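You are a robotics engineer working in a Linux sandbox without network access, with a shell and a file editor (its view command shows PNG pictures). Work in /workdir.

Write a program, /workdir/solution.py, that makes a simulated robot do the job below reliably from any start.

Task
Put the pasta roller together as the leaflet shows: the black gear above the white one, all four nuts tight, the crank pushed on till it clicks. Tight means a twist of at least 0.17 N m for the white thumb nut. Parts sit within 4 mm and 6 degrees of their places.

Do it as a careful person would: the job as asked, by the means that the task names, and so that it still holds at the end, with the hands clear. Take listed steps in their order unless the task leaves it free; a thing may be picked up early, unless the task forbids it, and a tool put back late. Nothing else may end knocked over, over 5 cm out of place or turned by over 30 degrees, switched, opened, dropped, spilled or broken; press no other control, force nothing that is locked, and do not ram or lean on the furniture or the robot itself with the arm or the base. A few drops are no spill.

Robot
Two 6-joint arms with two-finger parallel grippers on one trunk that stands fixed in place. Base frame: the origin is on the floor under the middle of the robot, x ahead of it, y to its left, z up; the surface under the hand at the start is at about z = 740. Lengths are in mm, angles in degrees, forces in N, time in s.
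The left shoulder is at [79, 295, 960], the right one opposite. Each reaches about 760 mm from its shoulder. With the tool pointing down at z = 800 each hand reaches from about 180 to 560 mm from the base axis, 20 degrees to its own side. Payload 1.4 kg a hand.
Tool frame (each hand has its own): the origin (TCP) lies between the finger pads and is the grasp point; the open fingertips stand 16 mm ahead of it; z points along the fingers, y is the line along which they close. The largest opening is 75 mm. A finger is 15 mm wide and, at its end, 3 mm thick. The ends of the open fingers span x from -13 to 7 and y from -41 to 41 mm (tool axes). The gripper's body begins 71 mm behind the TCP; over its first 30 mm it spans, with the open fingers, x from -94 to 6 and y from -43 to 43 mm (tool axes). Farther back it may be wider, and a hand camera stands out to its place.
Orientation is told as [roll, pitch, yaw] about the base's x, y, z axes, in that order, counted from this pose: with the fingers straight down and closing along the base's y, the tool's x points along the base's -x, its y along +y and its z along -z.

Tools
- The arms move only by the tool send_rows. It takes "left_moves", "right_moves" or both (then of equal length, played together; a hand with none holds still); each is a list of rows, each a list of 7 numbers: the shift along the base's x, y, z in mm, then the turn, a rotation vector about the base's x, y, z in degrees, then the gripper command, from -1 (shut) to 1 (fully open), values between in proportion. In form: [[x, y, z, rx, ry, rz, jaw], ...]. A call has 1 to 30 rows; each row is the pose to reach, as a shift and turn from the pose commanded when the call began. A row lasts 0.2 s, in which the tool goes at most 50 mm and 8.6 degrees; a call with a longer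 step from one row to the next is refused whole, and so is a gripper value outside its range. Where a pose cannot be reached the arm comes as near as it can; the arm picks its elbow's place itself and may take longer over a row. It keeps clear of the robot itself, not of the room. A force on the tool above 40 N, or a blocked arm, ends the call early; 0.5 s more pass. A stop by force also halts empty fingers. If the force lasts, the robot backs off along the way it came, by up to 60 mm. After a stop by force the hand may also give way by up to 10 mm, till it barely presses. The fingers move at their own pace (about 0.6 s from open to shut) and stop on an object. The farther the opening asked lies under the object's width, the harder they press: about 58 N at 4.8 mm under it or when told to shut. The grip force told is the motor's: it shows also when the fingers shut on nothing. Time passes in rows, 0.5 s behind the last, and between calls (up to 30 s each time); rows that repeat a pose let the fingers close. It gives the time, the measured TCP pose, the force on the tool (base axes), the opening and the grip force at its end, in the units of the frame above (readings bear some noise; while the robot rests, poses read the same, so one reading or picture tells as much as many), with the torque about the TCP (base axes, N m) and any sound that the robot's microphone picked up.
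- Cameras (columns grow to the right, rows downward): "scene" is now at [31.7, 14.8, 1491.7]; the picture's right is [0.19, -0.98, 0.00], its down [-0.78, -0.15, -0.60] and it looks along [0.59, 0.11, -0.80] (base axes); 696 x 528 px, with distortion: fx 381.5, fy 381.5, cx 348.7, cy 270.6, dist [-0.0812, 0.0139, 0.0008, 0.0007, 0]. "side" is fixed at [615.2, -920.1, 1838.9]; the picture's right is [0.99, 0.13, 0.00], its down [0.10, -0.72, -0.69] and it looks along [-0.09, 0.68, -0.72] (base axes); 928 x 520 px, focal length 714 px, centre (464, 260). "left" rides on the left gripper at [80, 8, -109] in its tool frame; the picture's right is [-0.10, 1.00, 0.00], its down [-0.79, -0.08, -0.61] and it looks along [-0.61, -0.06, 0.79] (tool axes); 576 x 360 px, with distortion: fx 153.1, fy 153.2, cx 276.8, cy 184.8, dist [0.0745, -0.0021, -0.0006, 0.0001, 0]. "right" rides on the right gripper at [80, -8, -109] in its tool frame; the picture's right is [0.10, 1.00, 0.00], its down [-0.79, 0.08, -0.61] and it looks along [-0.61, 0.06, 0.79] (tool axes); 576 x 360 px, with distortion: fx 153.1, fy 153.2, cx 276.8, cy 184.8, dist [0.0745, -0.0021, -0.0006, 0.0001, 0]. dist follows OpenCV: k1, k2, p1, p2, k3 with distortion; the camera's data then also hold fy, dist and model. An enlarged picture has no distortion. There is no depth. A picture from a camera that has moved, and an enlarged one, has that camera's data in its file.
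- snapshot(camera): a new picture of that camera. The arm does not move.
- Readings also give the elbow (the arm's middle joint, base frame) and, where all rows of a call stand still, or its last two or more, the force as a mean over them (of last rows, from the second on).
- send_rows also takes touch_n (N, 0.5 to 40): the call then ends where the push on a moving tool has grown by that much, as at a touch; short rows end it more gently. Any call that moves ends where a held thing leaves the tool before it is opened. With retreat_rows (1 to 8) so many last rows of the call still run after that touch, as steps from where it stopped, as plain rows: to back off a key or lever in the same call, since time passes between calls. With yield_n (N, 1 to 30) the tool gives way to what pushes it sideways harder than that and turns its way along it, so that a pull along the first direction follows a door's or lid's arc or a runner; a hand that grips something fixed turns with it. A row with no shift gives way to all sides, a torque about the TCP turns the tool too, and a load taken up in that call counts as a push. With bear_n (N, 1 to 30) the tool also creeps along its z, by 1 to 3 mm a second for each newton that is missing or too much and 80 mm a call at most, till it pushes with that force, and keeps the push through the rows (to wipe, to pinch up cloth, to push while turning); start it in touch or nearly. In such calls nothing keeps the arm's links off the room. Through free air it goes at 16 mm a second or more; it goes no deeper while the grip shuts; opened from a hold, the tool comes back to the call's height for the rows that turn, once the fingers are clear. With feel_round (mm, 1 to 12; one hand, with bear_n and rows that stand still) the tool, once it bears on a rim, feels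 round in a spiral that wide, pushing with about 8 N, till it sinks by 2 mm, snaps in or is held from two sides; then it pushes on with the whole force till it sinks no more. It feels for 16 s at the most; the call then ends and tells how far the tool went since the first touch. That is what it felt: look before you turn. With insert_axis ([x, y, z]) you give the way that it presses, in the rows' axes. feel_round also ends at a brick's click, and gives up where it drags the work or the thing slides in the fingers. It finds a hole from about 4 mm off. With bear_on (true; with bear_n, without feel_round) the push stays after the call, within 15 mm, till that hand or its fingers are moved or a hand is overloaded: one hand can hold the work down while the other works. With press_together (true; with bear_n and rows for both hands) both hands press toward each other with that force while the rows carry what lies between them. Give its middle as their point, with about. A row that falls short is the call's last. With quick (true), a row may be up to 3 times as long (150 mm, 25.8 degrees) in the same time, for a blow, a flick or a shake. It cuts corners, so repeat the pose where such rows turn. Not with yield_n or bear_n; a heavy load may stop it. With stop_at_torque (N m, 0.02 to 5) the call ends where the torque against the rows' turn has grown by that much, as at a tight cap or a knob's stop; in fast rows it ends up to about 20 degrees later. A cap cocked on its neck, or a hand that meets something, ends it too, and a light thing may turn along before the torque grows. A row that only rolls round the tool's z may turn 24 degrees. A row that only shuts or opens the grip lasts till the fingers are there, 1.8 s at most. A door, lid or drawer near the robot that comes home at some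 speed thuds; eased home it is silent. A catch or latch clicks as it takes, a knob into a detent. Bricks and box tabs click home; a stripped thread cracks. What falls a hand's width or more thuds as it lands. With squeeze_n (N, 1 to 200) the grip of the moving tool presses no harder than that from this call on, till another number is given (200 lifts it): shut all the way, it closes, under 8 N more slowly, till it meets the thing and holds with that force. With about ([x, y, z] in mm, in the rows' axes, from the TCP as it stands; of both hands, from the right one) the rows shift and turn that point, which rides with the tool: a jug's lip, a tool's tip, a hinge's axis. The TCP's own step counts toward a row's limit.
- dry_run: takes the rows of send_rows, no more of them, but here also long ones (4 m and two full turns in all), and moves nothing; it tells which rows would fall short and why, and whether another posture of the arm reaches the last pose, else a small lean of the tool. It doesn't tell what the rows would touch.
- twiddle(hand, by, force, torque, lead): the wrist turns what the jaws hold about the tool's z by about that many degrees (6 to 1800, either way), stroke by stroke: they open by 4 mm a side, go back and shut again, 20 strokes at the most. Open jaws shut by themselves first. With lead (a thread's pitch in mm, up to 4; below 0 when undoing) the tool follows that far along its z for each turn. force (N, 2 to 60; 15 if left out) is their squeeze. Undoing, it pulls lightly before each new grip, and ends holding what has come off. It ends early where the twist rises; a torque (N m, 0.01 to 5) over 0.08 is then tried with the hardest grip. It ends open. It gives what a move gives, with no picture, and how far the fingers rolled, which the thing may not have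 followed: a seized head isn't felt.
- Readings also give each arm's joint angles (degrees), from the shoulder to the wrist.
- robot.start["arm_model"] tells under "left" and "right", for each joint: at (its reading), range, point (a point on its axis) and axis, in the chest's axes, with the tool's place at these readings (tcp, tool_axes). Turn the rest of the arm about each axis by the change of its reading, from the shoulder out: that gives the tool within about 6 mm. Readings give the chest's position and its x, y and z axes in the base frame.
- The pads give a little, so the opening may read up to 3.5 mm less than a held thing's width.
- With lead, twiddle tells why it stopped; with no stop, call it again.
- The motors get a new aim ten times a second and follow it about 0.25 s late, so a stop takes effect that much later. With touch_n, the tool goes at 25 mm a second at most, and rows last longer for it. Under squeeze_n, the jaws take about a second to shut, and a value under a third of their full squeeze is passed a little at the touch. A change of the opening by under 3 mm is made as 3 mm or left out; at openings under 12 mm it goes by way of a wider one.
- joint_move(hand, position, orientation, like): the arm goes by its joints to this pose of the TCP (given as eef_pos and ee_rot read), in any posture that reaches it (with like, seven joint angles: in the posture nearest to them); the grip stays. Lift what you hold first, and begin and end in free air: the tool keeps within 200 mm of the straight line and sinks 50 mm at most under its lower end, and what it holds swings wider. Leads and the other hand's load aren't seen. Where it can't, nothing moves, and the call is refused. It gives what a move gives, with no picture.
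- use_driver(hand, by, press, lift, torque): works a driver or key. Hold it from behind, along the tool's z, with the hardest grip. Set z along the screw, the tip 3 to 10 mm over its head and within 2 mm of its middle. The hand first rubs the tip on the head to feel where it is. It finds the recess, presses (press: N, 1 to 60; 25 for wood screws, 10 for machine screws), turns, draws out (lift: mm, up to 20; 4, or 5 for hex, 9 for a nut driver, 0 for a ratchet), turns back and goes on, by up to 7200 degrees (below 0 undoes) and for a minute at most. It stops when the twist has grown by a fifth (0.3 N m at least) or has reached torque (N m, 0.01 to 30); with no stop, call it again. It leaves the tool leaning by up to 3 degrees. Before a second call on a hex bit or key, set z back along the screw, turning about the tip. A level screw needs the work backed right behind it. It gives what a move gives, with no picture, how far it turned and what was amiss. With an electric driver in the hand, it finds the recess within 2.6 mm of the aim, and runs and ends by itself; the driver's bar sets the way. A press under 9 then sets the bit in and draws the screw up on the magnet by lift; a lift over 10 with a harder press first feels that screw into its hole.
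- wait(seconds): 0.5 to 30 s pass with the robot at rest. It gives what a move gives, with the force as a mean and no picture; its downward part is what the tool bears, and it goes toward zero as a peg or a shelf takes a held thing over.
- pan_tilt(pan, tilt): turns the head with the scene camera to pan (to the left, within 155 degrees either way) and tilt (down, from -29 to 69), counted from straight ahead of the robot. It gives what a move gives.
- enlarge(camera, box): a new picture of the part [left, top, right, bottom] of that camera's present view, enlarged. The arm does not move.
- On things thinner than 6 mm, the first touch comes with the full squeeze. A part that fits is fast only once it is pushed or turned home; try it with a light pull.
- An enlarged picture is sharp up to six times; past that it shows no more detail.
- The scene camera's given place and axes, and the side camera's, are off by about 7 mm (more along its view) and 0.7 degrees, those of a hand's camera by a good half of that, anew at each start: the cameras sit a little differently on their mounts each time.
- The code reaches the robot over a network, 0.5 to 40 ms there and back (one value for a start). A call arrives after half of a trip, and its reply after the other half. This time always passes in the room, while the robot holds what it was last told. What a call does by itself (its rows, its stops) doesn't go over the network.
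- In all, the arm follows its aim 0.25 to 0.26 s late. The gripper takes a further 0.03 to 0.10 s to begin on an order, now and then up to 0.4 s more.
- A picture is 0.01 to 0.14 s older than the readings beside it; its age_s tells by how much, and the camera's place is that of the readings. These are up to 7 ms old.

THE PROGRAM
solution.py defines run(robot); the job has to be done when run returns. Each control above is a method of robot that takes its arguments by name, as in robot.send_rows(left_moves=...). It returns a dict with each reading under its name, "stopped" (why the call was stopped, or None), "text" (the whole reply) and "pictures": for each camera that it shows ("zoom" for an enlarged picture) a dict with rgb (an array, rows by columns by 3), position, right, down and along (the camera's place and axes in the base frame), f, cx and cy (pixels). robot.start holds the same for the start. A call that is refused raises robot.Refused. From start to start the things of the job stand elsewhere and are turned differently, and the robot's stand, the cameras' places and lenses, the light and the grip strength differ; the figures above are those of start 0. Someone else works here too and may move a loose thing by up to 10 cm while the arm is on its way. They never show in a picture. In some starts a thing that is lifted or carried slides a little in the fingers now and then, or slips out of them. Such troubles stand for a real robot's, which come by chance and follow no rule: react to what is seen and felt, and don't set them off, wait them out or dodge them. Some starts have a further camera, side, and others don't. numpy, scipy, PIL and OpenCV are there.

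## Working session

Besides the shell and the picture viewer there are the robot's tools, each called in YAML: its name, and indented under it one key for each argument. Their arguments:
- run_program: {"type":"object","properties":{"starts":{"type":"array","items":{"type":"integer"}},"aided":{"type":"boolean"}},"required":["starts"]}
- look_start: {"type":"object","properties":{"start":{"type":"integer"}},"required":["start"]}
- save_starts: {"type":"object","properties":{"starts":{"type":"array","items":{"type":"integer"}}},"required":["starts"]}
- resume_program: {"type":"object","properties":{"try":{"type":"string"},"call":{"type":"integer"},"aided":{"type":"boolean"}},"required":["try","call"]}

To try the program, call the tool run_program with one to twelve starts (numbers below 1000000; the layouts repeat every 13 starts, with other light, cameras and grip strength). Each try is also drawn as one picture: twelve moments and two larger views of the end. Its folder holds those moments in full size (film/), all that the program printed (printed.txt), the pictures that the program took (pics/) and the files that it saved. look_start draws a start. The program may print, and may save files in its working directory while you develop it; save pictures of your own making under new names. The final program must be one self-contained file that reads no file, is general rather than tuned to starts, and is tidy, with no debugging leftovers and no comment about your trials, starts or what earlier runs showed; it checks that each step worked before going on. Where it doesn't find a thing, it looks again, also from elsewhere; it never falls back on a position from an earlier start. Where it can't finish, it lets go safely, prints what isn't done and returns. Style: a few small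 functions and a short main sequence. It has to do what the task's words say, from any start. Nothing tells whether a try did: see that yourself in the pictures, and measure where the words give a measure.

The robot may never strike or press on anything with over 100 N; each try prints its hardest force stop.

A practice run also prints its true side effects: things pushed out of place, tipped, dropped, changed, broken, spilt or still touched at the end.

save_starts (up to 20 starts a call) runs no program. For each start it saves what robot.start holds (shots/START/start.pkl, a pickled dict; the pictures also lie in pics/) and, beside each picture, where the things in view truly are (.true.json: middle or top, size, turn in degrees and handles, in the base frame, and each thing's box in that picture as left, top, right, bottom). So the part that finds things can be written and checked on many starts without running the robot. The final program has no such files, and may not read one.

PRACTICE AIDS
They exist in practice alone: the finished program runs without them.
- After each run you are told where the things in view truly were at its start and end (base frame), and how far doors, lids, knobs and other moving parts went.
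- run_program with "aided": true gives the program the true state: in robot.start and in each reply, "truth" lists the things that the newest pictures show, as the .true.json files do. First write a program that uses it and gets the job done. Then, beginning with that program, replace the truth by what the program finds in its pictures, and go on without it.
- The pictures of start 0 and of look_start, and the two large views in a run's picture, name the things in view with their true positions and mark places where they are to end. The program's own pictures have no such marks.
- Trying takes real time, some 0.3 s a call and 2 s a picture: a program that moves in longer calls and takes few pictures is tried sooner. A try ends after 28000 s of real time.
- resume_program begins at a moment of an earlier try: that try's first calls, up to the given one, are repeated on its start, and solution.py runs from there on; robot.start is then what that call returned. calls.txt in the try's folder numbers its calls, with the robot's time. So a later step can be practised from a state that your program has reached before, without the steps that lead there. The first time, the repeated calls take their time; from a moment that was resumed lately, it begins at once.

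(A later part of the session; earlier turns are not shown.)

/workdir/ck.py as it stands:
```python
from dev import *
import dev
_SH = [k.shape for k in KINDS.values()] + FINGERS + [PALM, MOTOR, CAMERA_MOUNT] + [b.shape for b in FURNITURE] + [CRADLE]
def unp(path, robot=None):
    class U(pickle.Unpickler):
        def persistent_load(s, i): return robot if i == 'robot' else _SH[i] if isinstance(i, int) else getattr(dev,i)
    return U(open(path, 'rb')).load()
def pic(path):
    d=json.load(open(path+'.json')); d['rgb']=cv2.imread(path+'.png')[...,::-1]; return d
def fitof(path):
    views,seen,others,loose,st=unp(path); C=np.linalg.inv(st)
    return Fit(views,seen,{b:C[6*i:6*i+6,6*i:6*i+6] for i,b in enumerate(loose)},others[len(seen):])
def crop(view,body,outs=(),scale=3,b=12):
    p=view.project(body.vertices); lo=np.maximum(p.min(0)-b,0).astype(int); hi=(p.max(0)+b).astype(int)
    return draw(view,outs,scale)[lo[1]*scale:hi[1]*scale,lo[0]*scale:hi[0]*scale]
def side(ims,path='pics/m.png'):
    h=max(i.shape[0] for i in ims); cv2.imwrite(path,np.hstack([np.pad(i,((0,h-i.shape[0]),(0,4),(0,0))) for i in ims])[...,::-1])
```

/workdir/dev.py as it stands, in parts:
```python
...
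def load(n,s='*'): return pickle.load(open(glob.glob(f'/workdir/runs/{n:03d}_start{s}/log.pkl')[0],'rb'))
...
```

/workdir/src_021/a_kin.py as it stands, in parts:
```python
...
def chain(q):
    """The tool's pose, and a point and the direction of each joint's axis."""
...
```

run_program:
  starts: [27,28,30,31,32,33,34,35]

```text
start 27: the program ran to its end; ended at 1373 s after 723 calls; force stops 0; side effects: none; picture: runs/021_start27/film.png
truly, at the start (base frame, mm): red roller frame middle [535.0, 151.0, 808.0], turned -74.0 degrees; white-geared roller middle [434.0, 436.0, 770.0], turned 0.0 degrees; feed table middle [580.0, 490.0, 785.0], turned -90.0 degrees; bridge plate middle [580.0, 355.0, 753.0], turned 0.0 degrees; black-geared roller middle [504.0, 426.0, 770.0], turned 0.0 degrees; feed table middle [668.0, 490.0, 785.0], turned -90.0 degrees; bridge plate middle [660.0, 355.0, 753.0], turned 0.0 degrees; brass bearing block middle [427.0, -78.0, 765.0], turned -86.0 degrees; brass bearing block middle [431.0, -144.0, 765.0], turned -86.0 degrees; brass bearing block middle [435.0, -210.0, 765.0], turned -86.0 degrees; brass bearing block middle [439.0, -276.0, 765.0], turned -86.0 degrees; flour tray middle [589.0, -107.0, 758.0], turned -86.0 degrees; white thumb nut middle [494.0, -74.0, 756.0], turned 94.0 degrees; white thumb nut middle [498.0, -140.0, 756.0], turned 94.0 degrees; white thumb nut middle [502.0, -206.0, 756.0], turned 94.0 degrees; white thumb nut middle [506.0, -271.0, 756.0], turned 94.0 degrees
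truly, at the end (base frame, mm): red roller frame middle [337.0, 83.0, 808.0], turned -90.0 degrees; white-geared roller middle [336.0, 89.0, 812.0], turned 0.0 degrees; feed table middle [397.0, 82.0, 789.0], turned 90.0 degrees; bridge plate middle [336.0, 164.0, 859.0], turned 90.0 degrees; black-geared roller middle [337.0, 82.0, 846.0], turned 180.0 degrees; feed table middle [277.0, 83.0, 789.0], turned 90.0 degrees; bridge plate middle [336.0, 2.0, 859.0], turned 90.0 degrees; brass bearing block middle [337.0, 163.0, 802.0], turned -90.0 degrees; brass bearing block middle [337.0, 2.0, 802.0], turned -90.0 degrees; brass bearing block middle [337.0, 163.0, 836.0], turned 90.0 degrees; brass bearing block middle [337.0, 2.0, 836.0], turned -90.0 degrees; flour tray middle [336.0, 83.0, 762.0], turned 90.0 degrees; white thumb nut middle [362.0, 163.0, 872.0], turned -30.0 degrees; white thumb nut middle [312.0, 163.0, 872.0], turned -15.0 degrees; white thumb nut middle [362.0, 3.0, 872.0], turned -51.0 degrees; white thumb nut middle [312.0, 3.0, 872.0], turned -80.0 degrees

start 28: the program ran to its end; ended at 1760 s after 1029 calls; force stops 1, the hardest at 40 N; side effects: pr bridge1 is still touched; picture: runs/021_start28/film.png
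truly, at the start (base frame, mm): red roller frame middle [535.0, 105.0, 808.0], turned -68.0 degrees; white-geared roller middle [425.0, 419.0, 770.0], turned -2.0 degrees; feed table middle [573.0, 468.0, 785.0], turned -92.0 degrees; bridge plate middle [568.0, 333.0, 753.0], turned -2.0 degrees; black-geared roller middle [495.0, 407.0, 770.0], turned -2.0 degrees; feed table middle [661.0, 465.0, 785.0], turned -92.0 degrees; bridge plate middle [648.0, 330.0, 753.0], turned -2.0 degrees; brass bearing block middle [435.0, -91.0, 765.0], turned -90.0 degrees; brass bearing block middle [435.0, -157.0, 765.0], turned -90.0 degrees; brass bearing block middle [435.0, -223.0, 765.0], turned -90.0 degrees; brass bearing block middle [435.0, -289.0, 765.0], turned -90.0 degrees; flour tray middle [595.0, -130.0, 758.0], turned -90.0 degrees; white thumb nut middle [502.0, -91.0, 756.0], turned 90.0 degrees; white thumb nut middle [502.0, -157.0, 756.0], turned 90.0 degrees; white thumb nut middle [502.0, -223.0, 756.0], turned 90.0 degrees; white thumb nut middle [502.0, -289.0, 756.0], turned 90.0 degrees
truly, at the end (base frame, mm): red roller frame middle [344.0, 82.0, 808.0], turned -93.0 degrees; white-geared roller middle [344.0, 90.0, 812.0], turned 177.0 degrees; feed table middle [403.0, 79.0, 789.0], turned -93.0 degrees; bridge plate middle [348.0, 163.0, 859.0], turned -93.0 degrees; black-geared roller middle [344.0, 77.0, 854.0], turned -25.0 degrees; feed table middle [283.0, 85.0, 789.0], turned 87.0 degrees; bridge plate middle [342.0, 2.0, 891.0], turned -93.0 degrees; brass bearing block middle [348.0, 163.0, 802.0], turned -93.0 degrees; brass bearing block middle [339.0, 2.0, 802.0], turned -93.0 degrees; brass bearing block middle [348.0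, 162.0, 836.0], turned 87.0 degrees; brass bearing block middle [339.0, 2.0, 836.0], turned 87.0 degrees; flour tray middle [343.0, 83.0, 762.0], turned 87.0 degrees; white thumb nut middle [501.0, -93.0, 756.0], turned 90.0 degrees; white thumb nut middle [501.0, -159.0, 756.0], turned 90.0 degrees; white thumb nut middle [502.0, -225.0, 756.0], turned 90.0 degrees; white thumb nut middle [502.0, -291.0, 756.0], turned 90.0 degrees
: f(old, *a, **k)
                          ~^^^^^^^^^^^^^^
  File "solution.py", line 1743, in _
    _S['b'] = b; old(s, b)
                 ~~~^^^^^^
  File "solution.py", line 1514, in insert
    raise Setback(f"the {berth.part.name} does not go in")
<run_path>.Setback: the bridge does not go in

start 30: the program ran to its end; ended at 1367 s after 706 calls; force stops 0; side effects: none; picture: runs/021_start30/film.png
truly, at the start (base frame, mm): red roller frame middle [512.0, 124.0, 808.0], turned -112.0 degrees; white-geared roller middle [439.0, 424.0, 770.0], turned -1.0 degrees; feed table middle [585.0, 477.0, 785.0], turned -91.0 degrees; bridge plate middle [584.0, 342.0, 753.0], turned -1.0 degrees; black-geared roller middle [509.0, 414.0, 770.0], turned -1.0 degrees; feed table middle [673.0, 476.0, 785.0], turned -91.0 degrees; bridge plate middle [664.0, 341.0, 753.0], turned -1.0 degrees; brass bearing block middle [425.0, -80.0, 765.0], turned -91.0 degrees; brass bearing block middle [424.0, -146.0, 765.0], turned -91.0 degrees; brass bearing block middle [423.0, -212.0, 765.0], turned -91.0 degrees; brass bearing block middle [423.0, -278.0, 765.0], turned -91.0 degrees; flour tray middle [585.0, -121.0, 758.0], turned -91.0 degrees; white thumb nut middle [492.0, -81.0, 756.0], turned 89.0 degrees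; white thumb nut middle [491.0, -147.0, 756.0], turned 89.0 degrees; white thumb nut middle [490.0, -213.0, 756.0], turned 89.0 degrees; white thumb nut middle [490.0, -279.0, 756.0], turned 89.0 degrees
truly, at the end (base frame, mm): red roller frame middle [333.0, 85.0, 808.0], turned -86.0 degrees; white-geared roller middle [332.0, 92.0, 812.0], turned 4.0 degrees; feed table middle [393.0, 90.0, 789.0], turned 94.0 degrees; bridge plate middle [327.0, 166.0, 859.0], turned 94.0 degrees; black-geared roller middle [334.0, 83.0, 846.0], turned -176.0 degrees; feed table middle [274.0, 81.0, 789.0], turned 95.0 degrees; bridge plate middle [340.0, 6.0, 859.0], turned 94.0 degrees; brass bearing block middle [340.0, 5.0, 836.0], turned -86.0 degrees; brass bearing block middle [327.0, 165.0, 836.0], turned 94.0 degrees; brass bearing block middle [340.0, 5.0, 802.0], turned -86.0 degrees; brass bearing block middle [327.0, 165.0, 802.0], turned 95.0 degrees; flour tray middle [333.0, 86.0, 762.0], turned 94.0 degrees; white thumb nut middle [315.0, 4.0, 872.0], turned -87.0 degrees; white thumb nut middle [364.0, 7.0, 878.0], turned 140.0 degrees; white thumb nut middle [302.0, 163.0, 872.0], turned 26.0 degrees; white thumb nut middle [352.0, 167.0, 872.0], turned 28.0 degrees

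start 31: the program ran to its end; ended at 1387 s after 710 calls; force stops 0; side effects: none; picture: runs/021_start31/film.png
truly, at the start (base frame, mm): red roller frame middle [538.0, 92.0, 808.0], turned -77.0 degrees; white-geared roller middle [440.0, 429.0, 770.0], turned -2.0 degrees; feed table middle [588.0, 478.0, 785.0], turned -92.0 degrees; bridge plate middle [582.0, 343.0, 753.0], turned -2.0 degrees; black-geared roller middle [510.0, 417.0, 770.0], turned -2.0 degrees; feed table middle [676.0, 474.0, 785.0], turned -92.0 degrees; bridge plate middle [662.0, 339.0, 753.0], turned -2.0 degrees; brass bearing block middle [438.0, -90.0, 765.0], turned -89.0 degrees; brass bearing block middle [440.0, -156.0, 765.0], turned -89.0 degrees; brass bearing block middle [442.0, -222.0, 765.0], turned -89.0 degrees; brass bearing block middle [443.0, -288.0, 765.0], turned -89.0 degrees; flour tray middle [599.0, -125.0, 758.0], turned -89.0 degrees; white thumb nut middle [505.0, -89.0, 756.0], turned 91.0 degrees; white thumb nut middle [507.0, -155.0, 756.0], turned 91.0 degrees; white thumb nut middle [509.0, -221.0, 756.0], turned 91.0 degrees; white thumb nut middle [510.0, -286.0, 756.0], turned 91.0 degrees
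truly, at the end (base frame, mm): red roller frame middle [326.0, 76.0, 808.0], turned -93.0 degrees; white-geared roller middle [326.0, 83.0, 812.0], turned -3.0 degrees; feed table middle [386.0, 72.0, 789.0], turned 87.0 degrees; bridge plate middle [332.0, 157.0, 859.0], turned 87.0 degrees; black-geared roller middle [326.0, 75.0, 846.0], turned 177.0 degrees; feed table middle [266.0, 79.0, 789.0], turned -93.0 degrees; bridge plate middle [321.0, -5.0, 859.0], turned 87.0 degrees; brass bearing block middle [330.0, 157.0, 802.0], turned -93.0 degrees; brass bearing block middle [321.0, -4.0, 802.0], turned -93.0 degrees; brass bearing block middle [331.0, 157.0, 836.0], turned 87.0 degrees; brass bearing block middle [322.0, -4.0, 836.0], turned -93.0 degrees; flour tray middle [325.0, 77.0, 762.0], turned 87.0 degrees; white thumb nut middle [356.0, 155.0, 872.0], turned -115.0 degrees; white thumb nut middle [306.0, 157.0, 872.0], turned -80.0 degrees; white thumb nut middle [347.0, -5.0, 872.0], turned 145.0 degrees; white thumb nut middle [297.0, -2.0, 872.0], turned -86.0 degrees

start 32: the program ran to its end; ended at 1314 s after 715 calls; force stops 0; side effects: none; picture: runs/021_start32/film.png
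truly, at the start (base frame, mm): red roller frame middle [544.0, 92.0, 808.0], turned -102.0 degrees; white-geared roller middle [422.0, 403.0, 770.0], turned 2.0 degrees; feed table middle [567.0, 462.0, 785.0], turned -88.0 degrees; bridge plate middle [570.0, 327.0, 753.0], turned 2.0 degrees; black-geared roller middle [493.0, 396.0, 770.0], turned 2.0 degrees; feed table middle [654.0, 464.0, 785.0], turned -88.0 degrees; bridge plate middle [650.0, 329.0, 753.0], turned 2.0 degrees; brass bearing block middle [435.0, -91.0, 765.0], turned -90.0 degrees; brass bearing block middle [435.0, -157.0, 765.0], turned -90.0 degrees; brass bearing block middle [435.0, -223.0, 765.0], turned -90.0 degrees; brass bearing block middle [435.0, -289.0, 765.0], turned -90.0 degrees; flour tray middle [595.0, -130.0, 758.0], turned -90.0 degrees; white thumb nut middle [502.0, -91.0, 756.0], turned 90.0 degrees; white thumb nut middle [502.0, -157.0, 756.0], turned 90.0 degrees; white thumb nut middle [502.0, -223.0, 756.0], turned 90.0 degrees; white thumb nut middle [502.0, -289.0, 756.0], turned 90.0 degrees
truly, at the end (base frame, mm): red roller frame middle [332.0, 95.0, 808.0], turned -86.0 degrees; white-geared roller middle [330.0, 102.0, 812.0], turned 4.0 degrees; feed table middle [391.0, 100.0, 789.0], turned 94.0 degrees; bridge plate middle [325.0, 176.0, 859.0], turned 94.0 degrees; black-geared roller middle [331.0, 94.0, 846.0], turned -176.0 degrees; feed table middle [271.0, 91.0, 789.0], turned 94.0 degrees; bridge plate middle [336.0, 15.0, 859.0], turned -87.0 degrees; brass bearing block middle [337.0, 15.0, 836.0], turned -86.0 degrees; brass bearing block middle [326.0, 176.0, 836.0], turned 94.0 degrees; brass bearing block middle [337.0, 15.0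, 802.0], turned -86.0 degrees; brass bearing block middle [326.0, 176.0, 802.0], turned 94.0 degrees; flour tray middle [331.0, 96.0, 762.0], turned 94.0 degrees; white thumb nut middle [312.0, 14.0, 875.0], turned 77.0 degrees; white thumb nut middle [362.0, 17.0, 872.0], turned 85.0 degrees; white thumb nut middle [301.0, 173.0, 872.0], turned -56.0 degrees; white thumb nut middle [351.0, 177.0, 872.0], turned -84.0 degrees

start 33: the program ran to its end; ended at 1415 s after 716 calls; force stops 0; side effects: none; picture: runs/021_start33/film.png
truly, at the start (base frame, mm): red roller frame middle [556.0, 130.0, 808.0], turned -86.0 degrees; white-geared roller middle [429.0, 400.0, 770.0], turned 6.0 degrees; feed table middle [568.0, 471.0, 785.0], turned -84.0 degrees; bridge plate middle [583.0, 336.0, 753.0], turned 6.0 degrees; black-geared roller middle [499.0, 399.0, 770.0], turned 6.0 degrees; feed table middle [655.0, 480.0, 785.0], turned -84.0 degrees; bridge plate middle [662.0, 345.0, 753.0], turned 6.0 degrees; brass bearing block middle [426.0, -97.0, 765.0], turned -88.0 degrees; brass bearing block middle [428.0, -163.0, 765.0], turned -88.0 degrees; brass bearing block middle [431.0, -229.0, 765.0], turned -88.0 degrees; brass bearing block middle [433.0, -295.0, 765.0], turned -88.0 degrees; flour tray middle [587.0, -130.0, 758.0], turned -88.0 degrees; white thumb nut middle [493.0, -94.0, 756.0], turned 92.0 degrees; white thumb nut middle [495.0, -160.0, 756.0], turned 92.0 degrees; white thumb nut middle [498.0, -226.0, 756.0], turned 92.0 degrees; white thumb nut middle [500.0, -292.0, 756.0], turned 92.0 degrees
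truly, at the end (base frame, mm): red roller frame middle [329.0, 79.0, 808.0], turned -92.0 degrees; white-geared roller middle [328.0, 86.0, 812.0], turned -2.0 degrees; feed table middle [388.0, 77.0, 789.0], turned 89.0 degrees; bridge plate middle [330.0, 160.0, 859.0], turned 87.0 degrees; black-geared roller middle [329.0, 78.0, 846.0], turned 179.0 degrees; feed table middle [269.0, 81.0, 789.0], turned 88.0 degrees; bridge plate middle [326.0, -2.0, 859.0], turned -92.0 degrees; brass bearing block middle [330.0, 160.0, 802.0], turned -91.0 degrees; brass bearing block middle [326.0, -1.0, 802.0], turned -92.0 degrees; brass bearing block middle [331.0, 160.0, 836.0], turned 89.0 degrees; brass bearing block middle [327.0, -1.0, 836.0], turned -91.0 degrees; flour tray middle [328.0, 80.0, 762.0], turned 89.0 degrees; white thumb nut middle [356.0, 158.0, 872.0], turned 99.0 degrees; white thumb nut middle [306.0, 160.0, 872.0], turned 55.0 degrees; white thumb nut middle [351.0, -2.0, 872.0], turned 58.0 degrees; white thumb nut middle [301.0, 0.0, 872.0], turned -90.0 degrees

start 34: the program ran to its end; ended at 1546 s after 791 calls; force stops 0; side effects: none; picture: runs/021_start34/film.png
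truly, at the start (base frame, mm): red roller frame middle [501.0, 121.0, 808.0], turned -123.0 degrees; white-geared roller middle [434.0, 436.0, 770.0], turned 0.0 degrees; feed table middle [580.0, 490.0, 785.0], turned -90.0 degrees; bridge plate middle [580.0, 355.0, 753.0], turned 0.0 degrees; black-geared roller middle [504.0, 426.0, 770.0], turned 0.0 degrees; feed table middle [668.0, 490.0, 785.0], turned -90.0 degrees; bridge plate middle [660.0, 355.0, 753.0], turned 0.0 degrees; brass bearing block middle [436.0, -92.0, 765.0], turned -90.0 degrees; brass bearing block middle [437.0, -158.0, 765.0], turned -90.0 degrees; brass bearing block middle [437.0, -224.0, 765.0], turned -90.0 degrees; brass bearing block middle [437.0, -290.0, 765.0], turned -90.0 degrees; flour tray middle [597.0, -130.0, 758.0], turned -90.0 degrees; white thumb nut middle [503.0, -91.0, 756.0], turned 90.0 degrees; white thumb nut middle [504.0, -157.0, 756.0], turned 90.0 degrees; white thumb nut middle [504.0, -223.0, 756.0], turned 90.0 degrees; white thumb nut middle [504.0, -289.0, 756.0], turned 90.0 degrees
truly, at the end (base frame, mm): red roller frame middle [338.0, 88.0, 808.0], turned -90.0 degrees; white-geared roller middle [338.0, 93.0, 812.0], turned 0.0 degrees; feed table middle [399.0, 89.0, 789.0], turned 90.0 degrees; bridge plate middle [338.0, 168.0, 859.0], turned 91.0 degrees; black-geared roller middle [339.0, 85.0, 846.0], turned -180.0 degrees; feed table middle [278.0, 87.0, 789.0], turned 90.0 degrees; bridge plate middle [338.0, 8.0, 859.0], turned 90.0 degrees; brass bearing block middle [339.0, 7.0, 836.0], turned -90.0 degrees; brass bearing block middle [338.0, 168.0, 836.0], turned 90.0 degrees; brass bearing block middle [339.0, 7.0, 802.0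], turned -90.0 degrees; brass bearing block middle [338.0, 168.0, 802.0], turned 90.0 degrees; flour tray middle [338.0, 88.0, 762.0], turned 90.0 degrees; white thumb nut middle [314.0, 7.0, 872.0], turned -128.0 degrees; white thumb nut middle [364.0, 8.0, 878.0], turned -38.0 degrees; white thumb nut middle [313.0, 167.0, 872.0], turned 122.0 degrees; white thumb nut middle [363.0, 168.0, 872.0], turned 151.0 degrees

start 35: the program ran to its end; ended at 1203 s after 652 calls; force stops 0; side effects: none; picture: runs/021_start35/film.png
truly, at the start (base frame, mm): red roller frame middle [529.0, 145.0, 808.0], turned -109.0 degrees; white-geared roller middle [430.0, 432.0, 770.0], turned 0.0 degrees; feed table middle [576.0, 487.0, 785.0], turned -90.0 degrees; bridge plate middle [576.0, 352.0, 753.0], turned 0.0 degrees; black-geared roller middle [500.0, 423.0, 770.0], turned 0.0 degrees; feed table middle [664.0, 487.0, 785.0], turned -90.0 degrees; bridge plate middle [656.0, 352.0, 753.0], turned 0.0 degrees; brass bearing block middle [425.0, -83.0, 765.0], turned -90.0 degrees; brass bearing block middle [425.0, -149.0, 765.0], turned -90.0 degrees; brass bearing block middle [424.0, -215.0, 765.0], turned -90.0 degrees; brass bearing block middle [424.0, -281.0, 765.0], turned -90.0 degrees; flour tray middle [585.0, -124.0, 758.0], turned -90.0 degrees; white thumb nut middle [492.0, -84.0, 756.0], turned 90.0 degrees; white thumb nut middle [492.0, -150.0, 756.0], turned 90.0 degrees; white thumb nut middle [491.0, -216.0, 756.0], turned 90.0 degrees; white thumb nut middle [491.0, -282.0, 756.0], turned 90.0 degrees
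truly, at the end (base frame, mm): red roller frame middle [345.0, 86.0, 808.0], turned -87.0 degrees; white-geared roller middle [344.0, 94.0, 812.0], turned 3.0 degrees; feed table middle [404.0, 90.0, 789.0], turned 93.0 degrees; bridge plate middle [339.0, 166.0, 859.0], turned 94.0 degrees; black-geared roller middle [345.0, 84.0, 846.0], turned -177.0 degrees; feed table middle [285.0, 83.0, 789.0], turned 93.0 degrees; bridge plate middle [350.0, 6.0, 859.0], turned 91.0 degrees; brass bearing block middle [340.0, 166.0, 802.0], turned -87.0 degrees; brass bearing block middle [349.0, 5.0, 802.0], turned -87.0 degrees; brass bearing block middle [349.0, 6.0, 836.0], turned -87.0 degrees; brass bearing block middle [340.0, 166.0, 836.0], turned 93.0 degrees; flour tray middle [344.0, 87.0, 762.0], turned -87.0 degrees; white thumb nut middle [315.0, 164.0, 872.0], turned -52.0 degrees; white thumb nut middle [365.0, 167.0, 872.0], turned 35.0 degrees; white thumb nut middle [374.0, 7.0, 877.0], turned -63.0 degrees; white thumb nut middle [324.0, 5.0, 876.0], turned -15.0 degrees
```

```bash
cd /workdir; ./sm 21 27 30 31 32 33 34 35 | grep -v -E "torque grew|TWIST (6|18)" | cut -c1-120
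```

```text
== 27
[13@328] 411 793s TWIST 12 0.27 6.2 1.5 22.2
[13@328] 412 794s TWIST 24 0.64 2.4 -3.8 22.4
[14@418] 505 974s TWIST 12 0.35 24.2 19.3 22.4
[14@418] 506 974s TWIST 24 0.51 20.3 14.0 22.6
[15@512] 583 1120s TWIST 12 0.41 7.5 2.7 22.4
[15@512] 583 1120s TWIST 24 0.41 7.5 2.7 22.4
[16@589] 660 1271s TWIST 12 0.42 4.5 -0.2 22.4
[16@589] 660 1271s TWIST 24 0.42 4.5 -0.2 22.4
[17@666] 669 1285s SETBACK the crank does not show where it was
[17@666] 712 1357s heard: snap
== 30
[13@350] 446 867s TWIST 12 0.42 30.1 25.7 22.2
[13@350] 446 867s TWIST 24 0.42 30.1 25.7 22.2
[14@452] 539 1051s TWIST 12 0.49 5.7 1.5 22.6
[14@452] 539 1051s TWIST 24 0.49 5.7 1.5 22.6
[15@545] 574 1109s TWIST 12 0.18 105.5 103.7 22.2
[15@545] 575 1110s TWIST 24 0.55 100.8 97.5 22.6
[16@581] 653 1257s TWIST 12 0.35 10.5 5.4 22.6
[16@581] 654 1258s TWIST 24 0.43 5.9 0.0 22.6
[17@660] 695 1351s heard: snap
== 31
[8@217] 237 472s SETBACK a pose was out of reach
[13@351] 432 859s TWIST 12 0.32 15.3 10.9 22.3
[13@351] 433 860s TWIST 24 0.61 11.5 5.6 22.5
[14@439] 525 1040s TWIST 12 0.45 22.9 18.4 22.3
[14@439] 525 1040s TWIST 24 0.45 22.9 18.4 22.3
[15@531] 600 1183s TWIST 12 0.43 22.2 17.8 22.5
[15@531] 600 1183s TWIST 24 0.43 22.2 17.8 22.5
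[16@606] 677 1329s TWIST 12 0.4 25.2 20.7 22.5
[16@606] 677 1329s TWIST 24 0.4 25.2 20.7 22.5
[17@683] 699 1370s heard: snap
== 32
[1@33] 39 92s SETBACK stopped in row 26 (left hand): the arm was blocked
[13@334] 416 800s TWIST 12 0.31 22.4 17.4 22.4
[13@334] 418 801s TWIST 24 0.48 13.1 6.8 22.0
[14@424] 510 981s TWIST 12 0.23 21.0 16.3 22.0
[14@424] 511 982s TWIST 24 0.49 16.4 11.2 22.0
[15@517] 588 1120s TWIST 12 0.32 20.0 15.4 22.0
[15@517] 589 1121s TWIST 24 0.58 16.4 10.0 22.4
[16@595] 627 1188s TWIST 12 0.12 98.3 96.0 22.4
[16@595] 629 1190s TWIST 24 0.13 86.5 84.0 22.4
[16@595] 637 1197s TWIST 12 0.06 96.9 94.8 22.4
[16@595] 639 1199s TWIST 24 0.1 84.5 82.8 22.4
[16@595] 651 1218s TWIST 12 0.2 -95.9 -98.0 22.4
[16@595] 653 1219s TWIST 24 0.27 -107.7 -110.2 22.4
[16@595] 661 1231s TWIST 12 0.27 -96.1 -98.2 22.8
[16@595] 663 1233s TWIST 24 0.27 -108.2 -110.5 22.8
[16@595] 675 1249s TWIST 12 0.89 101.5 97.7 23.2
[16@595] 675 1249s TWIST 24 0.89 101.5 97.7 23.2
[17@681] 704 1297s heard: snap
== 33
[13@317] 397 780s TWIST 12 0.39 13.0 8.7 22.5
[13@317] 398 781s TWIST 24 0.52 8.3 3.4 22.8
[14@404] 421 830s SETBACK a pose was out of reach
[14@404] 497 985s TWIST 12 0.38 6.2 1.9 22.3
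[14@404] 498 986s TWIST 24 0.57 2.3 -3.2 22.5
[15@504] 578 1138s TWIST 12 0.43 15.1 9.9 22.8
[15@504] 578 1138s TWIST 24 0.43 15.1 9.9 22.8
[16@584] 680 1351s TWIST 12 0.41 15.6 10.8 22.5
[16@584] 680 1351s TWIST 24 0.41 15.6 10.8 22.5
[17@686] 705 1398s heard: snap
== 34
[9@255] 262 518s SETBACK stopped in row 7 (right hand): the held thing left the tool
[13@374] 460 915s TWIST 12 0.4 7.4 2.9 22.3
[13@374] 460 915s TWIST 24 0.4 7.4 2.9 22.3
[14@466] 550 1092s TWIST 12 0.34 13.2 8.7 22.4
[14@466] 551 1092s TWIST 24 0.58 9.2 3.5 22.6
[15@557] 590 1158s TWIST 12 0.76 101.9 98.7 22.8
[15@557] 590 1158s TWIST 24 0.76 101.9 98.7 22.8
[16@596] 694 1355s TWIST 12 0.47 9.7 5.0 22.3
[16@596] 694 1355s TWIST 24 0.47 9.7 5.0 22.3
[17@700] 746 1470s SETBACK the crank does not go in
[17@700] 780 1530s heard: snap
== 35
[13@341] 423 809s TWIST 12 0.37 22.8 18.1 22.7
[13@341] 425 811s TWIST 24 0.48 13.0 7.4 22.1
[14@431] 516 982s TWIST 12 0.34 23.0 18.6 22.4
[14@431] 517 983s TWIST 24 0.52 19.0 13.3 22.4
[15@523] 557 1048s TWIST 12 0.51 106.9 104.1 22.7
[15@523] 557 1048s TWIST 24 0.51 106.9 104.1 22.7
[16@563] 598 1124s TWIST 12 0.16 -96.1 -96.6 22.4
[16@563] 600 1125s TWIST 24 0.16 -108.0 -108.9 22.4
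[16@563] 608 1137s TWIST 12 0.21 -96.3 -96.6 22.4
[16@563] 610 1139s TWIST 24 0.19 -108.6 -108.9 22.4
[16@563] 618 1147s TWIST 12 0.43 96.3 93.7 22.4
[16@563] 618 1147s TWIST 24 0.43 96.3 93.7 22.4
[17@624] 641 1186s heard: snap
```

```bash
cd /workdir && W=150 ./lg 21 30 556 580 'fit right nut'; echo; W=150 ./lg 21 35 545 562 'fit right nut'; echo; W=150 ./lg 21 34 578 596 'fit right nut'
```

```text
556 1086s go r 9 [374 8 903] err [1.1 -1.4 -3.6] w 22.6 F [1 0 1] M -0.01
556 1086s GAP [1.37 0.86 1.43] [-0.34 0.29 -0.46]
557 1087s go r 4 [373 8 895] err [1.6 -1.9 -2.9] w 22.6 F [0 0 1] M -0.02
557 1087s GAP [0.98 0.82 -5.88] [-0.24 0.46 -0.42]
558 1088s go r 3 [373 8 892] err [0.9 -1.4 -1.9] w 22.6 F [-1 -1 6] M 0.04
558 1088s GAP [0.5 0.12 -7.84] [-0.41 0.38 -0.42]
561 1092s go r 4 [378 5 911] err [2.9 -1.1 -1.3] w 29.6 F [-1 -0 -2] M 0.02
562 1094s go r 11 [372 13 930] err [1.7 -1.4 -4.1] w 29.6 F [-2 -3 -1] M 0.07
564 1095s fit right frame f415 score 0.83/0.68 [-0.24 -0.44 -0.37 0.02 0.16 0.03] [0.4 -0.02 -0 -0 0 0.04]
564 1095s CONFIRM nut 0.75 4 [-0.18 -1.08 0.8 -1.55 0.43 -0.13] False
565 1099s go r 12 [372 8 917] err [2 -1.8 -4.5] w 34.7 F [-0 1 2] M -0.02
567 1100s fit right frame f397 score 0.78/0.67 [-0.04 0.27 -0.36 -0.1 -0.04 0] [-0.24 0.13 -0 0 0 0.03]
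568 1102s go r 7 [372 8 885] err [1.4 -1.9 -3.5] w 34.7 F [1 0 2] M 0.05
569 1105s go r 8 [371 10 888] err [1.1 -2 -3.9] w 34.7 F [0 -2 0] M 0.03
570 1106s go r 3 [372 8 885] err [0.3 -1 -4.1] w 34.7 F [-1 -1 -1] M -0.01
571 1107s grip r 0 22.6 45.0
572 1108s TEXT send_rows stopped in row 3 right hand: the torque grew by the amount asked; the commanded pose is now the measured one
572 1108s SETBACK stopped in row 3 right hand: the torque grew by the amount asked; the commanded pose is now the measured one
573 1108s grip r 0 22.2 44.3
573 1108s TWIST 6 0.05 110.2 110.2 22.2
574 1109s go r 1 [371 9 882] err [-0.8 -0.1 -0.6] w 22.2 F [-2 -3 1] M 0.18
574 1109s TWIST 12 0.18 105.5 103.7 22.2
575 1110s go r 1 [371 9 882] err [-0.7 -0.1 -0.4] w 22.6 F [-3 -6 0] M 0.55
575 1110s TWIST 18 0.55 100.8 97.5 22.6
575 1110s TWIST 24 0.55 100.8 97.5 22.6
577 1112s grip r 35 34.3 0.0
578 1113s go r 4 [372 10 908] err [-0.7 -0.3 -1.4] w 34.3 F [-1 -0 -2] M 0.01
579 1116s go r 10 [372 12 930] err [-2.1 0.8 -5.5] w 34.3 F [-2 -4 -2] M -0.09

546 1031s fit right frame f400 score 0.76/0.66 [0.14 0.12 -0.48 0.04 -0.02 -0.01] [-0.16 -0.08 -0 -0 -0 -0.03]
547 1034s go r 7 [369 10 885] err [1.4 -1.1 -2.2] w 34.8 F [0 -1 2] M 0.02
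548 1036s go r 8 [367 11 887] err [0.4 -1 -2.1] w 34.8 F [0 -1 1] M -0.01
549 1037s go r 2 [369 11 885] err [0.7 -0.1 -1.5] w 34.8 F [1 1 0] M -0.01
550 1038s grip r 0 22.7 49.8
551 1041s go r 12 [369 11 885] err [1.5 -0.3 -2.7] w 22.4 F [3 2 4] M 0.08
552 1042s grip r 35 35.4 0.1
553 1045s go r 12 [369 10 885] err [1.2 -2.7 -5.8] w 35.4 F [1 3 -1] M -0.04
554 1046s grip r 0 22.4 50.1
555 1046s TEXT send_rows stopped in row 3 right hand: the torque grew by the amount asked; the commanded pose is now the measured one
555 1046s SETBACK stopped in row 3 right hand: the torque grew by the amount asked; the commanded pose is now the measured one
556 1047s grip r 0 22.4 50.4
556 1047s TWIST 6 0.06 110.7 110.8 22.4
557 1048s go r 1 [371 10 880] err [-0.2 -1.1 -0.4] w 22.7 F [-2 -4 0] M 0.51
557 1048s TWIST 12 0.51 106.9 104.1 22.7
557 1048s TWIST 18 0.51 106.9 104.1 22.7
557 1048s TWIST 24 0.51 106.9 104.1 22.7
559 1050s grip r 35 34.8 0.2
560 1051s go r 4 [370 8 902] err [-3 0.3 -0.7] w 34.8 F [-3 -3 -3] M 0.02
561 1054s go r 11 [368 15 930] err [-3 -1.4 -0.1] w 34.8 F [-1 -2 0] M 0.03

579 1142s fit right frame f409 score 0.84/0.69 [0 -0.3 0.12 0 -0.02 0] [0.17 -0.1 0 0 -0 -0.02]
579 1142s CONFIRM nut 0.77 0 [0 0.03 -0.42 1.37 0.78 -0.16] False
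580 1146s go r 12 [370 15 918] err [0.6 -5.2 -4.5] w 34.9 F [-2 1 1] M 0.0
582 1147s fit right frame f397 score 0.81/0.65 [0.03 0.38 -0.04 -0.02 0.09 -0] [-0.34 0.08 -0 -0 0 0.01]
583 1149s go r 7 [370 15 885] err [-1.5 -3.8 -6] w 34.9 F [1 0 2] M 0.03
584 1152s go r 8 [372 18 889] err [-0.5 -3 -7.2] w 34.9 F [1 -0 2] M 0.0
585 1154s go r 8 [371 18 892] err [-0.3 -4.4 -5.1] w 34.9 F [3 6 0] M 0.0
586 1155s go r 2 [370 15 885] err [-1.5 -2 -5.9] w 34.9 F [2 -0 2] M 0.01
587 1156s grip r 0 22.6 39.3
588 1157s TEXT send_rows stopped in row 3 right hand: the torque grew by the amount asked; the commanded pose is now the measured one
588 1157s SETBACK stopped in row 3 right hand: the torque grew by the amount asked; the commanded pose is now the measured one
589 1157s grip r 0 22.4 38.7
589 1157s TWIST 6 0.14 105.3 105.4 22.4
590 1158s go r 1 [371 16 878] err [-0.5 -0.6 -0.2] w 22.8 F [-2 -6 0] M 0.76
590 1158s TWIST 12 0.76 101.9 98.7 22.8
590 1158s TWIST 18 0.76 101.9 98.7 22.8
590 1158s TWIST 24 0.76 101.9 98.7 22.8
592 1160s grip r 35 34.9 0.1
593 1161s go r 4 [369 15 903] err [0.1 -0.4 1.5] w 34.9 F [0 -1 -1] M -0.03
594 1164s go r 11 [370 19 930] err [-2.6 2.1 -1.3] w 34.9 F [0 -1 0] M 0.03
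596 1165s fit right frame f405 score 0.85/0.66 [0.37 -0.46 -0.05 -0.12 0.11 -0.02] [0.12 -0.36 -0 0 0 -0.09]
596 1165s CONFIRM nut 0.77 25 [0.53 -0.37 4.46 1.4 -1.48 -0.02] False
596 1165s CK 16
596 1165s STEP 16
596 1165s plan nut [509 -85 756] 'right' 23.5 [0  -0  21.5] [-0. 0. -1] 'q' [30. 63. 57. 63. -1. 86] 'to' [320. 15. 871] [43. 29. 88. 66. -1. -108] co
```

```bash
cd /workdir && cat > t_mv.py <<'E'
from ck import *
for d in sorted(glob.glob('runs/02[01]_*')):
    M=pickle.load(open(d+'/mov.pkl','rb'))
    for h in ('left','right'):
        R=[m for m in M if m[0]==h and not m[6] and (m[7] is None or not np.any(m[7])) and len(m[2])>3]
        out=[]
        for j in (1,2,3):
            # lag = aim - read, by side
            A=np.array([(m[4][j],m[5][j]-m[8][j],m[3][j]-m[2][-1][j]) for m in R if abs(m[2][-1][j]-m[2][-4][j])>0.5])
            p,n=A[A[:,0]>.9],A[A[:,0]<-.9]
            out.append('J%d lag %+.2f(%.2f) %+.2f(%.2f) dq %+.2f %+.2f'%(j+1,p[:,1].mean(),p[:,1].std(),n[:,1].mean(),n[:,1].std(),p[:,2].mean(),n[:,2].mean()))
        T=[m for m in M if m[0]==h and len(m[2])==12 and m[2][-1][5]>100 and m[1][5]<-50]
        ez=[(chain(m[3])[0]-chain(m[2][-1])[0])[2,3] for m in T]
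        print(d[-2:],h[0],' | '.join(out),'| ez %.1f %.1f..%.1f'%(np.mean(ez),min(ez),max(ez)) if ez else '')
E
python t_mv.py; grep -h "CONFIRM nut" runs/02[01]_*/log.txt | wc -l; for d in runs/02[01]_*; do echo -n "${d: -2}: "; awk '/TWIST/{t=1} /CONFIRM nut/{if(t){print; t=0}}' $d/log.txt | sed -e 's/\[ */[/' | awk '{printf "%s %s z%s; ", $5,$6,$9}'; echo; done
```

```text
24 l J2 lag +0.80(0.32) -0.47(0.39) dq +0.11 -0.05 | J3 lag +0.26(0.45) -0.69(0.44) dq +0.31 +0.15 | J4 lag +0.56(0.29) -0.32(0.38) dq -0.13 -0.08 | ez -1.6 -2.5..-0.9
24 r J2 lag +0.83(0.36) -0.52(0.41) dq +0.06 -0.21 | J3 lag -0.03(0.74) -1.01(0.73) dq +0.49 +0.52 | J4 lag +0.55(0.49) +0.11(0.57) dq -0.27 -0.36 | ez -0.4 -1.3..1.0
25 l J2 lag +0.85(0.50) -0.49(0.60) dq +0.15 -0.20 | J3 lag +0.39(0.71) -0.67(0.49) dq +0.18 +0.12 | J4 lag +0.23(0.27) -0.37(0.74) dq +0.16 +0.02 | ez -0.5 -1.6..0.8
25 r J2 lag +0.65(0.30) -0.64(0.38) dq +0.27 -0.08 | J3 lag +0.21(0.66) -0.35(0.82) dq +0.25 -0.13 | J4 lag +0.44(0.45) -0.18(0.68) dq -0.08 -0.15 | ez -0.5 -1.4..0.2
26 l J2 lag +0.81(0.36) -0.46(0.30) dq +0.06 -0.16 | J3 lag +0.28(0.45) -0.50(0.69) dq +0.25 -0.06 | J4 lag +0.36(0.38) -0.31(0.34) dq +0.02 -0.02 | ez 0.1 -1.0..1.3
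26 r J2 lag +0.58(0.59) -0.85(0.26) dq +0.44 +0.05 | J3 lag +0.54(0.71) -0.51(0.82) dq +0.03 -0.08 | J4 lag +0.37(0.41) -0.26(0.70) dq -0.04 -0.07 | ez -0.7 -2.0..0.2
29 l J2 lag +0.83(0.44) -0.44(0.43) dq +0.14 -0.22 | J3 lag +0.16(0.54) -0.61(0.54) dq +0.38 +0.10 | J4 lag +0.33(0.41) -0.29(0.40) dq +0.03 -0.02 | ez 0.3 -1.2..1.3
29 r J2 lag +0.60(0.43) -0.70(0.38) dq +0.28 +0.04 | J3 lag +0.51(0.69) -0.62(0.63) dq +0.10 +0.06 | J4 lag +0.46(0.45) -0.26(0.64) dq -0.01 -0.16 | ez -2.0 -3.5..-0.9
27 l J2 lag +0.88(0.42) -0.42(0.47) dq +0.02 -0.19 | J3 lag +0.10(0.73) -0.74(0.45) dq +0.50 +0.17 | J4 lag +0.43(0.32) -0.20(0.50) dq -0.02 -0.18 | ez -0.8 -2.1..0.9
27 r J2 lag +0.69(0.45) -0.66(0.45) dq +0.22 -0.05 | J3 lag +0.21(0.71) -0.69(0.57) dq +0.34 +0.19 | J4 lag +0.43(0.31) -0.14(0.43) dq -0.11 -0.13 | ez -2.1 -3.5..-0.5
28 l J2 lag +0.81(0.24) -0.78(0.30) dq +0.18 +0.14 | J3 lag +0.50(0.60) -0.56(0.50) dq +0.06 -0.03 | J4 lag +0.19(0.37) -0.37(0.45) dq +0.22 +0.02 
28 r J2 lag +0.85(0.26) -0.71(0.41) dq +0.04 +0.10 | J3 lag +0.41(0.58) -0.23(0.41) dq -0.01 -0.28 | J4 lag +0.27(0.42) -0.40(0.36) dq +0.02 +0.12 
30 l J2 lag +0.70(0.28) -0.58(0.34) dq +0.21 -0.03 | J3 lag +0.38(0.43) -0.51(0.25) dq +0.14 +0.02 | J4 lag +0.38(0.20) -0.41(0.29) dq +0.09 -0.02 | ez -0.3 -1.1..0.5
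30 r J2 lag +0.94(0.35) -0.68(0.31) dq +0.03 -0.11 | J3 lag +0.05(0.67) -0.61(0.65) dq +0.37 +0.18 | J4 lag +0.52(0.48) +0.13(0.73) dq -0.24 -0.38 | ez 1.1 0.6..1.5
31 l J2 lag +0.75(0.37) -0.39(0.50) dq +0.18 -0.23 | J3 lag +0.29(0.63) -0.73(0.29) dq +0.26 +0.20 | J4 lag +0.44(0.20) -0.29(0.50) dq -0.01 -0.09 | ez -0.4 -1.4..0.5
31 r J2 lag +0.66(0.32) -0.77(0.32) dq +0.21 +0.10 | J3 lag +0.49(0.50) -0.59(0.49) dq +0.13 +0.02 | J4 lag +0.49(0.31) -0.39(0.38) dq -0.07 -0.00 | ez -1.4 -2.9..-0.2
32 l J2 lag +0.72(0.34) -0.43(0.43) dq +0.14 -0.14 | J3 lag +0.19(0.49) -0.55(0.62) dq +0.36 +0.01 | J4 lag +0.28(0.24) -0.24(0.31) dq +0.07 -0.06 | ez -0.6 -1.7..0.7
32 r J2 lag +0.80(0.74) -0.32(0.52) dq -0.15 -0.26 | J3 lag -0.07(1.26) -1.30(1.22) dq +0.78 +0.60 | J4 lag +0.68(0.84) +0.02(0.98) dq -0.19 -0.49 | ez -2.6 -4.8..-1.7
33 l J2 lag +0.83(0.27) -0.64(0.18) dq +0.05 +0.11 | J3 lag +0.48(0.35) -0.77(0.45) dq +0.16 +0.13 | J4 lag +0.44(0.20) -0.34(0.31) dq +0.01 -0.07 | ez -1.7 -2.4..-0.9
33 r J2 lag +0.75(0.46) -0.28(0.46) dq +0.05 -0.38 | J3 lag -0.11(0.97) -0.82(0.70) dq +0.60 +0.34 | J4 lag +0.53(0.41) +0.04(0.73) dq -0.19 -0.33 | ez -1.3 -2.1..-0.4
34 l J2 lag +0.74(0.32) -0.47(0.53) dq +0.12 -0.07 | J3 lag +0.26(0.63) -0.51(0.28) dq +0.34 -0.04 | J4 lag +0.36(0.25) -0.32(0.44) dq +0.07 -0.08 | ez -1.4 -2.5..0.3
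34 r J2 lag +0.96(0.58) -0.60(0.35) dq -0.02 -0.15 | J3 lag +0.09(0.96) -0.79(0.86) dq +0.49 +0.20 | J4 lag +0.51(0.51) -0.03(0.79) dq -0.18 -0.27 | ez 1.0 0.5..2.3
35 l J2 lag +0.70(0.40) -0.60(0.32) dq +0.16 +0.02 | J3 lag +0.42(0.57) -0.61(0.32) dq +0.15 +0.03 | J4 lag +0.23(0.29) -0.26(0.37) dq +0.14 -0.08 | ez -1.2 -2.7..-0.0
35 r J2 lag +0.63(0.49) -0.69(0.40) dq +0.15 +0.09 | J3 lag +0.23(0.64) -0.61(1.14) dq +0.27 +0.10 | J4 lag +0.64(0.55) -0.28(0.70) dq -0.20 -0.16 | ez -4.3 -5.9..-2.7
88
24: 0.80 2 z-0.77; 0.81 2 z0.73; 0.73 4 z1.08; 0.72 2 z1.13; 
25: 0.77 4 z1.07; 0.81 1 z0.21; 0.78 4 z1.01; 0.79 2 z0.02; 
26: 0.76 5 z-1.12; 0.75 3 z1.34; 0.85 2 z-0.65; 0.81 3 z0.31; 
29: 0.78 3 z1.04; 0.77 1 z0.11; 0.78 2 z0.81; 0.78 1 z0.31; 
27: 0.81 4 z-1.82; 0.83 2 z0.13; 0.84 3 z-1.27; 0.77 2 z-0.11; 
28: 
30: 0.79 7 z0.68; 0.78 3 z1.66; 0.75 21 z5.86; 0.83 0 z-0.05; 
31: 0.74 2 z1.7; 0.73 4 z1.22; 0.76 3 z-0.3; 0.72 5 z1.33; 
32: 0.78 4 z-0.35; 0.80 2 z0.26; 0.79 6 z0.44; 0.76 6 z2.65; 
33: 0.76 3 z1.7; 0.76 0 z0.23; 0.76 4 z1.5; 0.73 2 z0.32; 
34: 0.81 5 z-1.67; 0.79 3 z-0.38; 0.77 25 z4.46; 0.80 0 z-1.68; 
35: 0.79 3 z-1.65; 0.78 2 z0.05; 0.81 15 z4.21; 0.76 3 z3.18; 
```

```bash
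cd /workdir && ./sm 21 28 | cut -c1-120; grep -E "STEP|CONFIRM" runs/021_start28/log.txt | cut -c1-120
```

```text
== 28
[1@33] 53 122s SETBACK stopped in row 17 (left hand): the arm was blocked
[2@73] 76 161s SETBACK the tray does not show where it was
[4@147] 151 301s SETBACK stopped in row 7 (left hand): the force on the tool passed its limit at 40 N (the readings ar
[9@274] 280 553s SETBACK stopped in row 7 (right hand): the held thing left the tool
[9@274] 294 597s SETBACK the block does not show where it was
[9@274] 308 641s SETBACK the block does not show where it was
[10@362] 436 877s SETBACK the black roller does not go in
[12@548] 636 1189s SETBACK the bridge does not go in
[12@548] 735 1331s SETBACK the bridge does not go in
[12@548] 829 1471s SETBACK the bridge does not go in
[12@548] 930 1617s SETBACK the bridge does not go in
[12@548] 1029 1760s SETBACK the bridge does not go in
10 10s STEP 0
33 79s STEP 1
73 153s STEP 2
126 252s CONFIRM tray 0.80 7 [-0.56 -0.56 -0.36 -0.12  0.71 -0.03] False
126 252s STEP 3
147 290s CONFIRM feed table 0.91 2 [-0.71  0.11 -0.85  0.07  0.08  0.03] False
147 290s STEP 4
197 391s CONFIRM feed table 0.80 1 [ 0.67 -0.06 -1.16  0.02  0.25 -0.03] False
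197 391s STEP 5
216 428s CONFIRM block 0.59 5 [-0.96  0.14  0.05 -1.41  1.67 -0.36] False
216 428s STEP 6
235 462s CONFIRM block 0.72 14 [ 0.06 -0.77  1.11 -3.25  5.27 -0.4 ] True
235 462s STEP 7
253 496s CONFIRM white roller 0.76 15 [-2.54 -0.4   1.56 -0.06  1.85 -0.06] False
253 496s STEP 8
274 539s CONFIRM block 0.83 1 [-0.17  0.07  0.87 -0.33  0.33  0.23] False
274 539s STEP 9
362 770s CONFIRM block 0.68 7 [ 0.09  0.13 -2.75 -1.05 -0.19  1.15] False
362 770s STEP 10
531 1030s CONFIRM black roller 0.71 28 [-0.21  1.27 -5.42  0.14 -4.06 -1.02] False
531 1030s STEP 11
548 1063s CONFIRM bridge 0.80 6 [-0.09 -1.48  3.33 -3.27 -0.46  0.57] False
548 1063s STEP 12
```

```bash
cd /workdir && cat > t_mv2.py <<'E'
from ck import *
d,h=sys.argv[1:3]
M=pickle.load(open('runs/'+d+'/mov.pkl','rb'))
np.set_printoptions(precision=1)
R=[m for m in M if m[0]==h]
for i,m in enumerate(R):
    if not m[6] and (m[7] is None or not np.any(m[7])) and len(m[2])>6:
        print(i,len(m[2]),m[8].round().astype(int),m[4].round().astype(int),m[5]-m[8],(chain(m[8])[0]-chain(m[5])[0])[:3,3].round().astype(int))
E
python t_mv2.py 021_start32 right | sed -e 's/  */ /g' -e 's/\[ /[/g' | awk 'NR%2==0' | head -60
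```

```text
1 11 [12 -5 120 45 0 -1] [1 -1 1 -1 0 -1] [0.3 -0.4 0.5 -0.4 -0.2 0.3] [1 0 0]
3 15 [40 25 85 62 0 0] [1 -1 1 -1 1 1] [0.2 -0.9 0.8 -0.5 0.2 0.4] [2 0 -2]
5 16 [12 65 46 61 -2 -103] [1 1 1 -1 -1 -1] [0.5 -0.2 2.3 -1.4 -0.3 -1. ] [5 -3 9]
7 8 [12 70 44 60 -2 -103] [1 1 1 -1 0 -1] [0.6 -0.5 2.7 -2.2 0. -1.1] [3 -5 7]
12 18 [-45 -2 99 82 0 0] [-1 -1 -1 1 -1 1] [-0.5 -0.9 0.2 0.3 -0.1 -0.1] [3 -1 -2]
14 9 [8 37 107 34 0 81] [0 1 1 -1 1 -1] [0.2 0.7 0. 0.2 0.5 -1.1] [5 -2 5]
19 15 [11 40 89 49 0 -11] [1 1 1 -1 1 -1] [0.7 0.5 1. -0.8 0.2 -1.1] [5 -5 7]
21 7 [11 43 92 43 0 -11] [1 1 1 -1 0 -1] [0.6 0.4 1.1 -1. 0.1 -0.9] [5 -4 7]
29 15 [-45 -1 99 82 -1 1] [-1 -1 1 0 -1 1] [-0.1 -1.6 1.5 0.1 0.7 -0.7] [3 -7 0]
31 9 [18 58 66 64 4 -18] [1 1 1 -1 1 -1] [0.6 0.6 1.1 -0.9 0.6 -0.9] [7 -5 8]
40 16 [67 49 52 71 -10 116] [-1 -1 1 -1 1 -1] [0.2 -0.2 -0.7 0.3 0.2 -1. ] [1 -2 -5]
42 8 [27 52 76 50 0 -28] [1 1 1 -1 1 -1] [0.4 0.3 1.1 -1. 0.5 -0.7] [5 -3 6]
50 15 [-45 -2 100 82 -1 0] [-1 -1 1 1 -1 1] [-0.7 -0.7 0.3 0.5 0.9 0.2] [3 -3 -1]
52 8 [-4 48 86 44 0 -89] [1 1 1 -1 -1 -1] [0.5 0.2 1.5 -1.2 -0.3 -1. ] [4 -3 7]
57 20 [16 47 80 50 0 74] [1 1 1 -1 1 1] [0.3 1.5 -1.1 1. 0.2 -0.1] [3 -3 7]
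62 26 [-45 -2 99 82 -1 0] [-1 -1 -1 1 -1 -1] [-0.2 -0.8 -0.1 0.2 0.5 -0.8] [0 -2 -3]
64 7 [23 55 73 49 0 66] [1 1 1 -1 -1 -1] [0.6 1.7 -1.8 1.6 -0.4 -1. ] [3 -3 5]
73 11 [53 39 62 75 0 71] [1 1 -1 1 -1 -1] [0.5 2.6 -4. 2.4 -0.4 -1.4] [0 -5 1]
75 7 [52 33 84 60 0 111] [1 1 1 -1 -1 -1] [0.4 1.7 -1.3 0.9 -0.4 -0.8] [1 -1 6]
79 12 [52 33 84 61 0 111] [-1 -1 1 -1 0 1] [-0.1 0. -1.1 0.8 -0.3 -0.4] [-2 0 -4]
83 12 [52 33 83 61 0 111] [-1 -1 1 -1 -1 1] [-0.2 0. -0.9 0.6 -0.3 -0.3] [-3 0 -4]
87 12 [52 33 84 60 0 111] [-1 -1 1 -1 -1 1] [-0. 0.1 -1.5 1.2 -0.2 -0.5] [-2 -1 -6]
91 12 [52 33 84 61 0 111] [-1 -1 1 -1 -1 1] [0.1 0. -1.1 0.7 -0.3 -0.7] [-1 -2 -5]
95 12 [52 33 84 61 0 111] [-1 -1 1 -1 -1 1] [0.1 0.1 -1.1 0.8 -0.2 -0.6] [-1 -1 -4]
101 15 [53 40 62 75 0 72] [1 -1 1 -1 -1 1] [0.1 0.7 -2.8 1.5 0.3 -2.2] [0 -4 -7]
103 8 [21 61 61 56 0 -78] [1 1 1 -1 -1 -1] [0.6 -0.4 2.6 -1.8 -0.7 -3.3] [4 -2 8]
112 12 [58 26 83 68 0 97] [-1 1 -1 1 1 -1] [-0.2 1.8 -2.7 1.3 0.9 -3. ] [-1 -3 1]
114 8 [58 25 95 57 0 107] [1 1 1 -1 1 -1] [0.3 1.9 -1.4 0.8 0.6 -2.8] [3 -1 7]
116 8 [58 26 94 57 0 107] [0 1 1 -1 1 0] [0. 1.4 -2.1 1.4 0.6 -2.7] [0 -2 0]
135 13 [58 27 93 58 1 106] [-1 -1 1 -1 0 1] [-0.1 -0.4 -0.3 0.2 -0.2 -0.8] [-1 0 -4]
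143 12 [58 27 94 57 0 105] [-1 -1 1 -1 0 1] [-0.2 -0.6 -0.3 0.4 0. -0.3] [-1 0 -5]
147 23 [6 59 56 46 -3 -9] [-1 1 1 -1 -1 -1] [-0.4 0.9 0.1 0.1 0.7 1.1] [3 3 9]
149 8 [6 66 52 41 -3 -8] [-1 1 -1 -1 1 1] [-0.2 1.4 -1.4 0.6 1. 1.6] [0 0 7]
```

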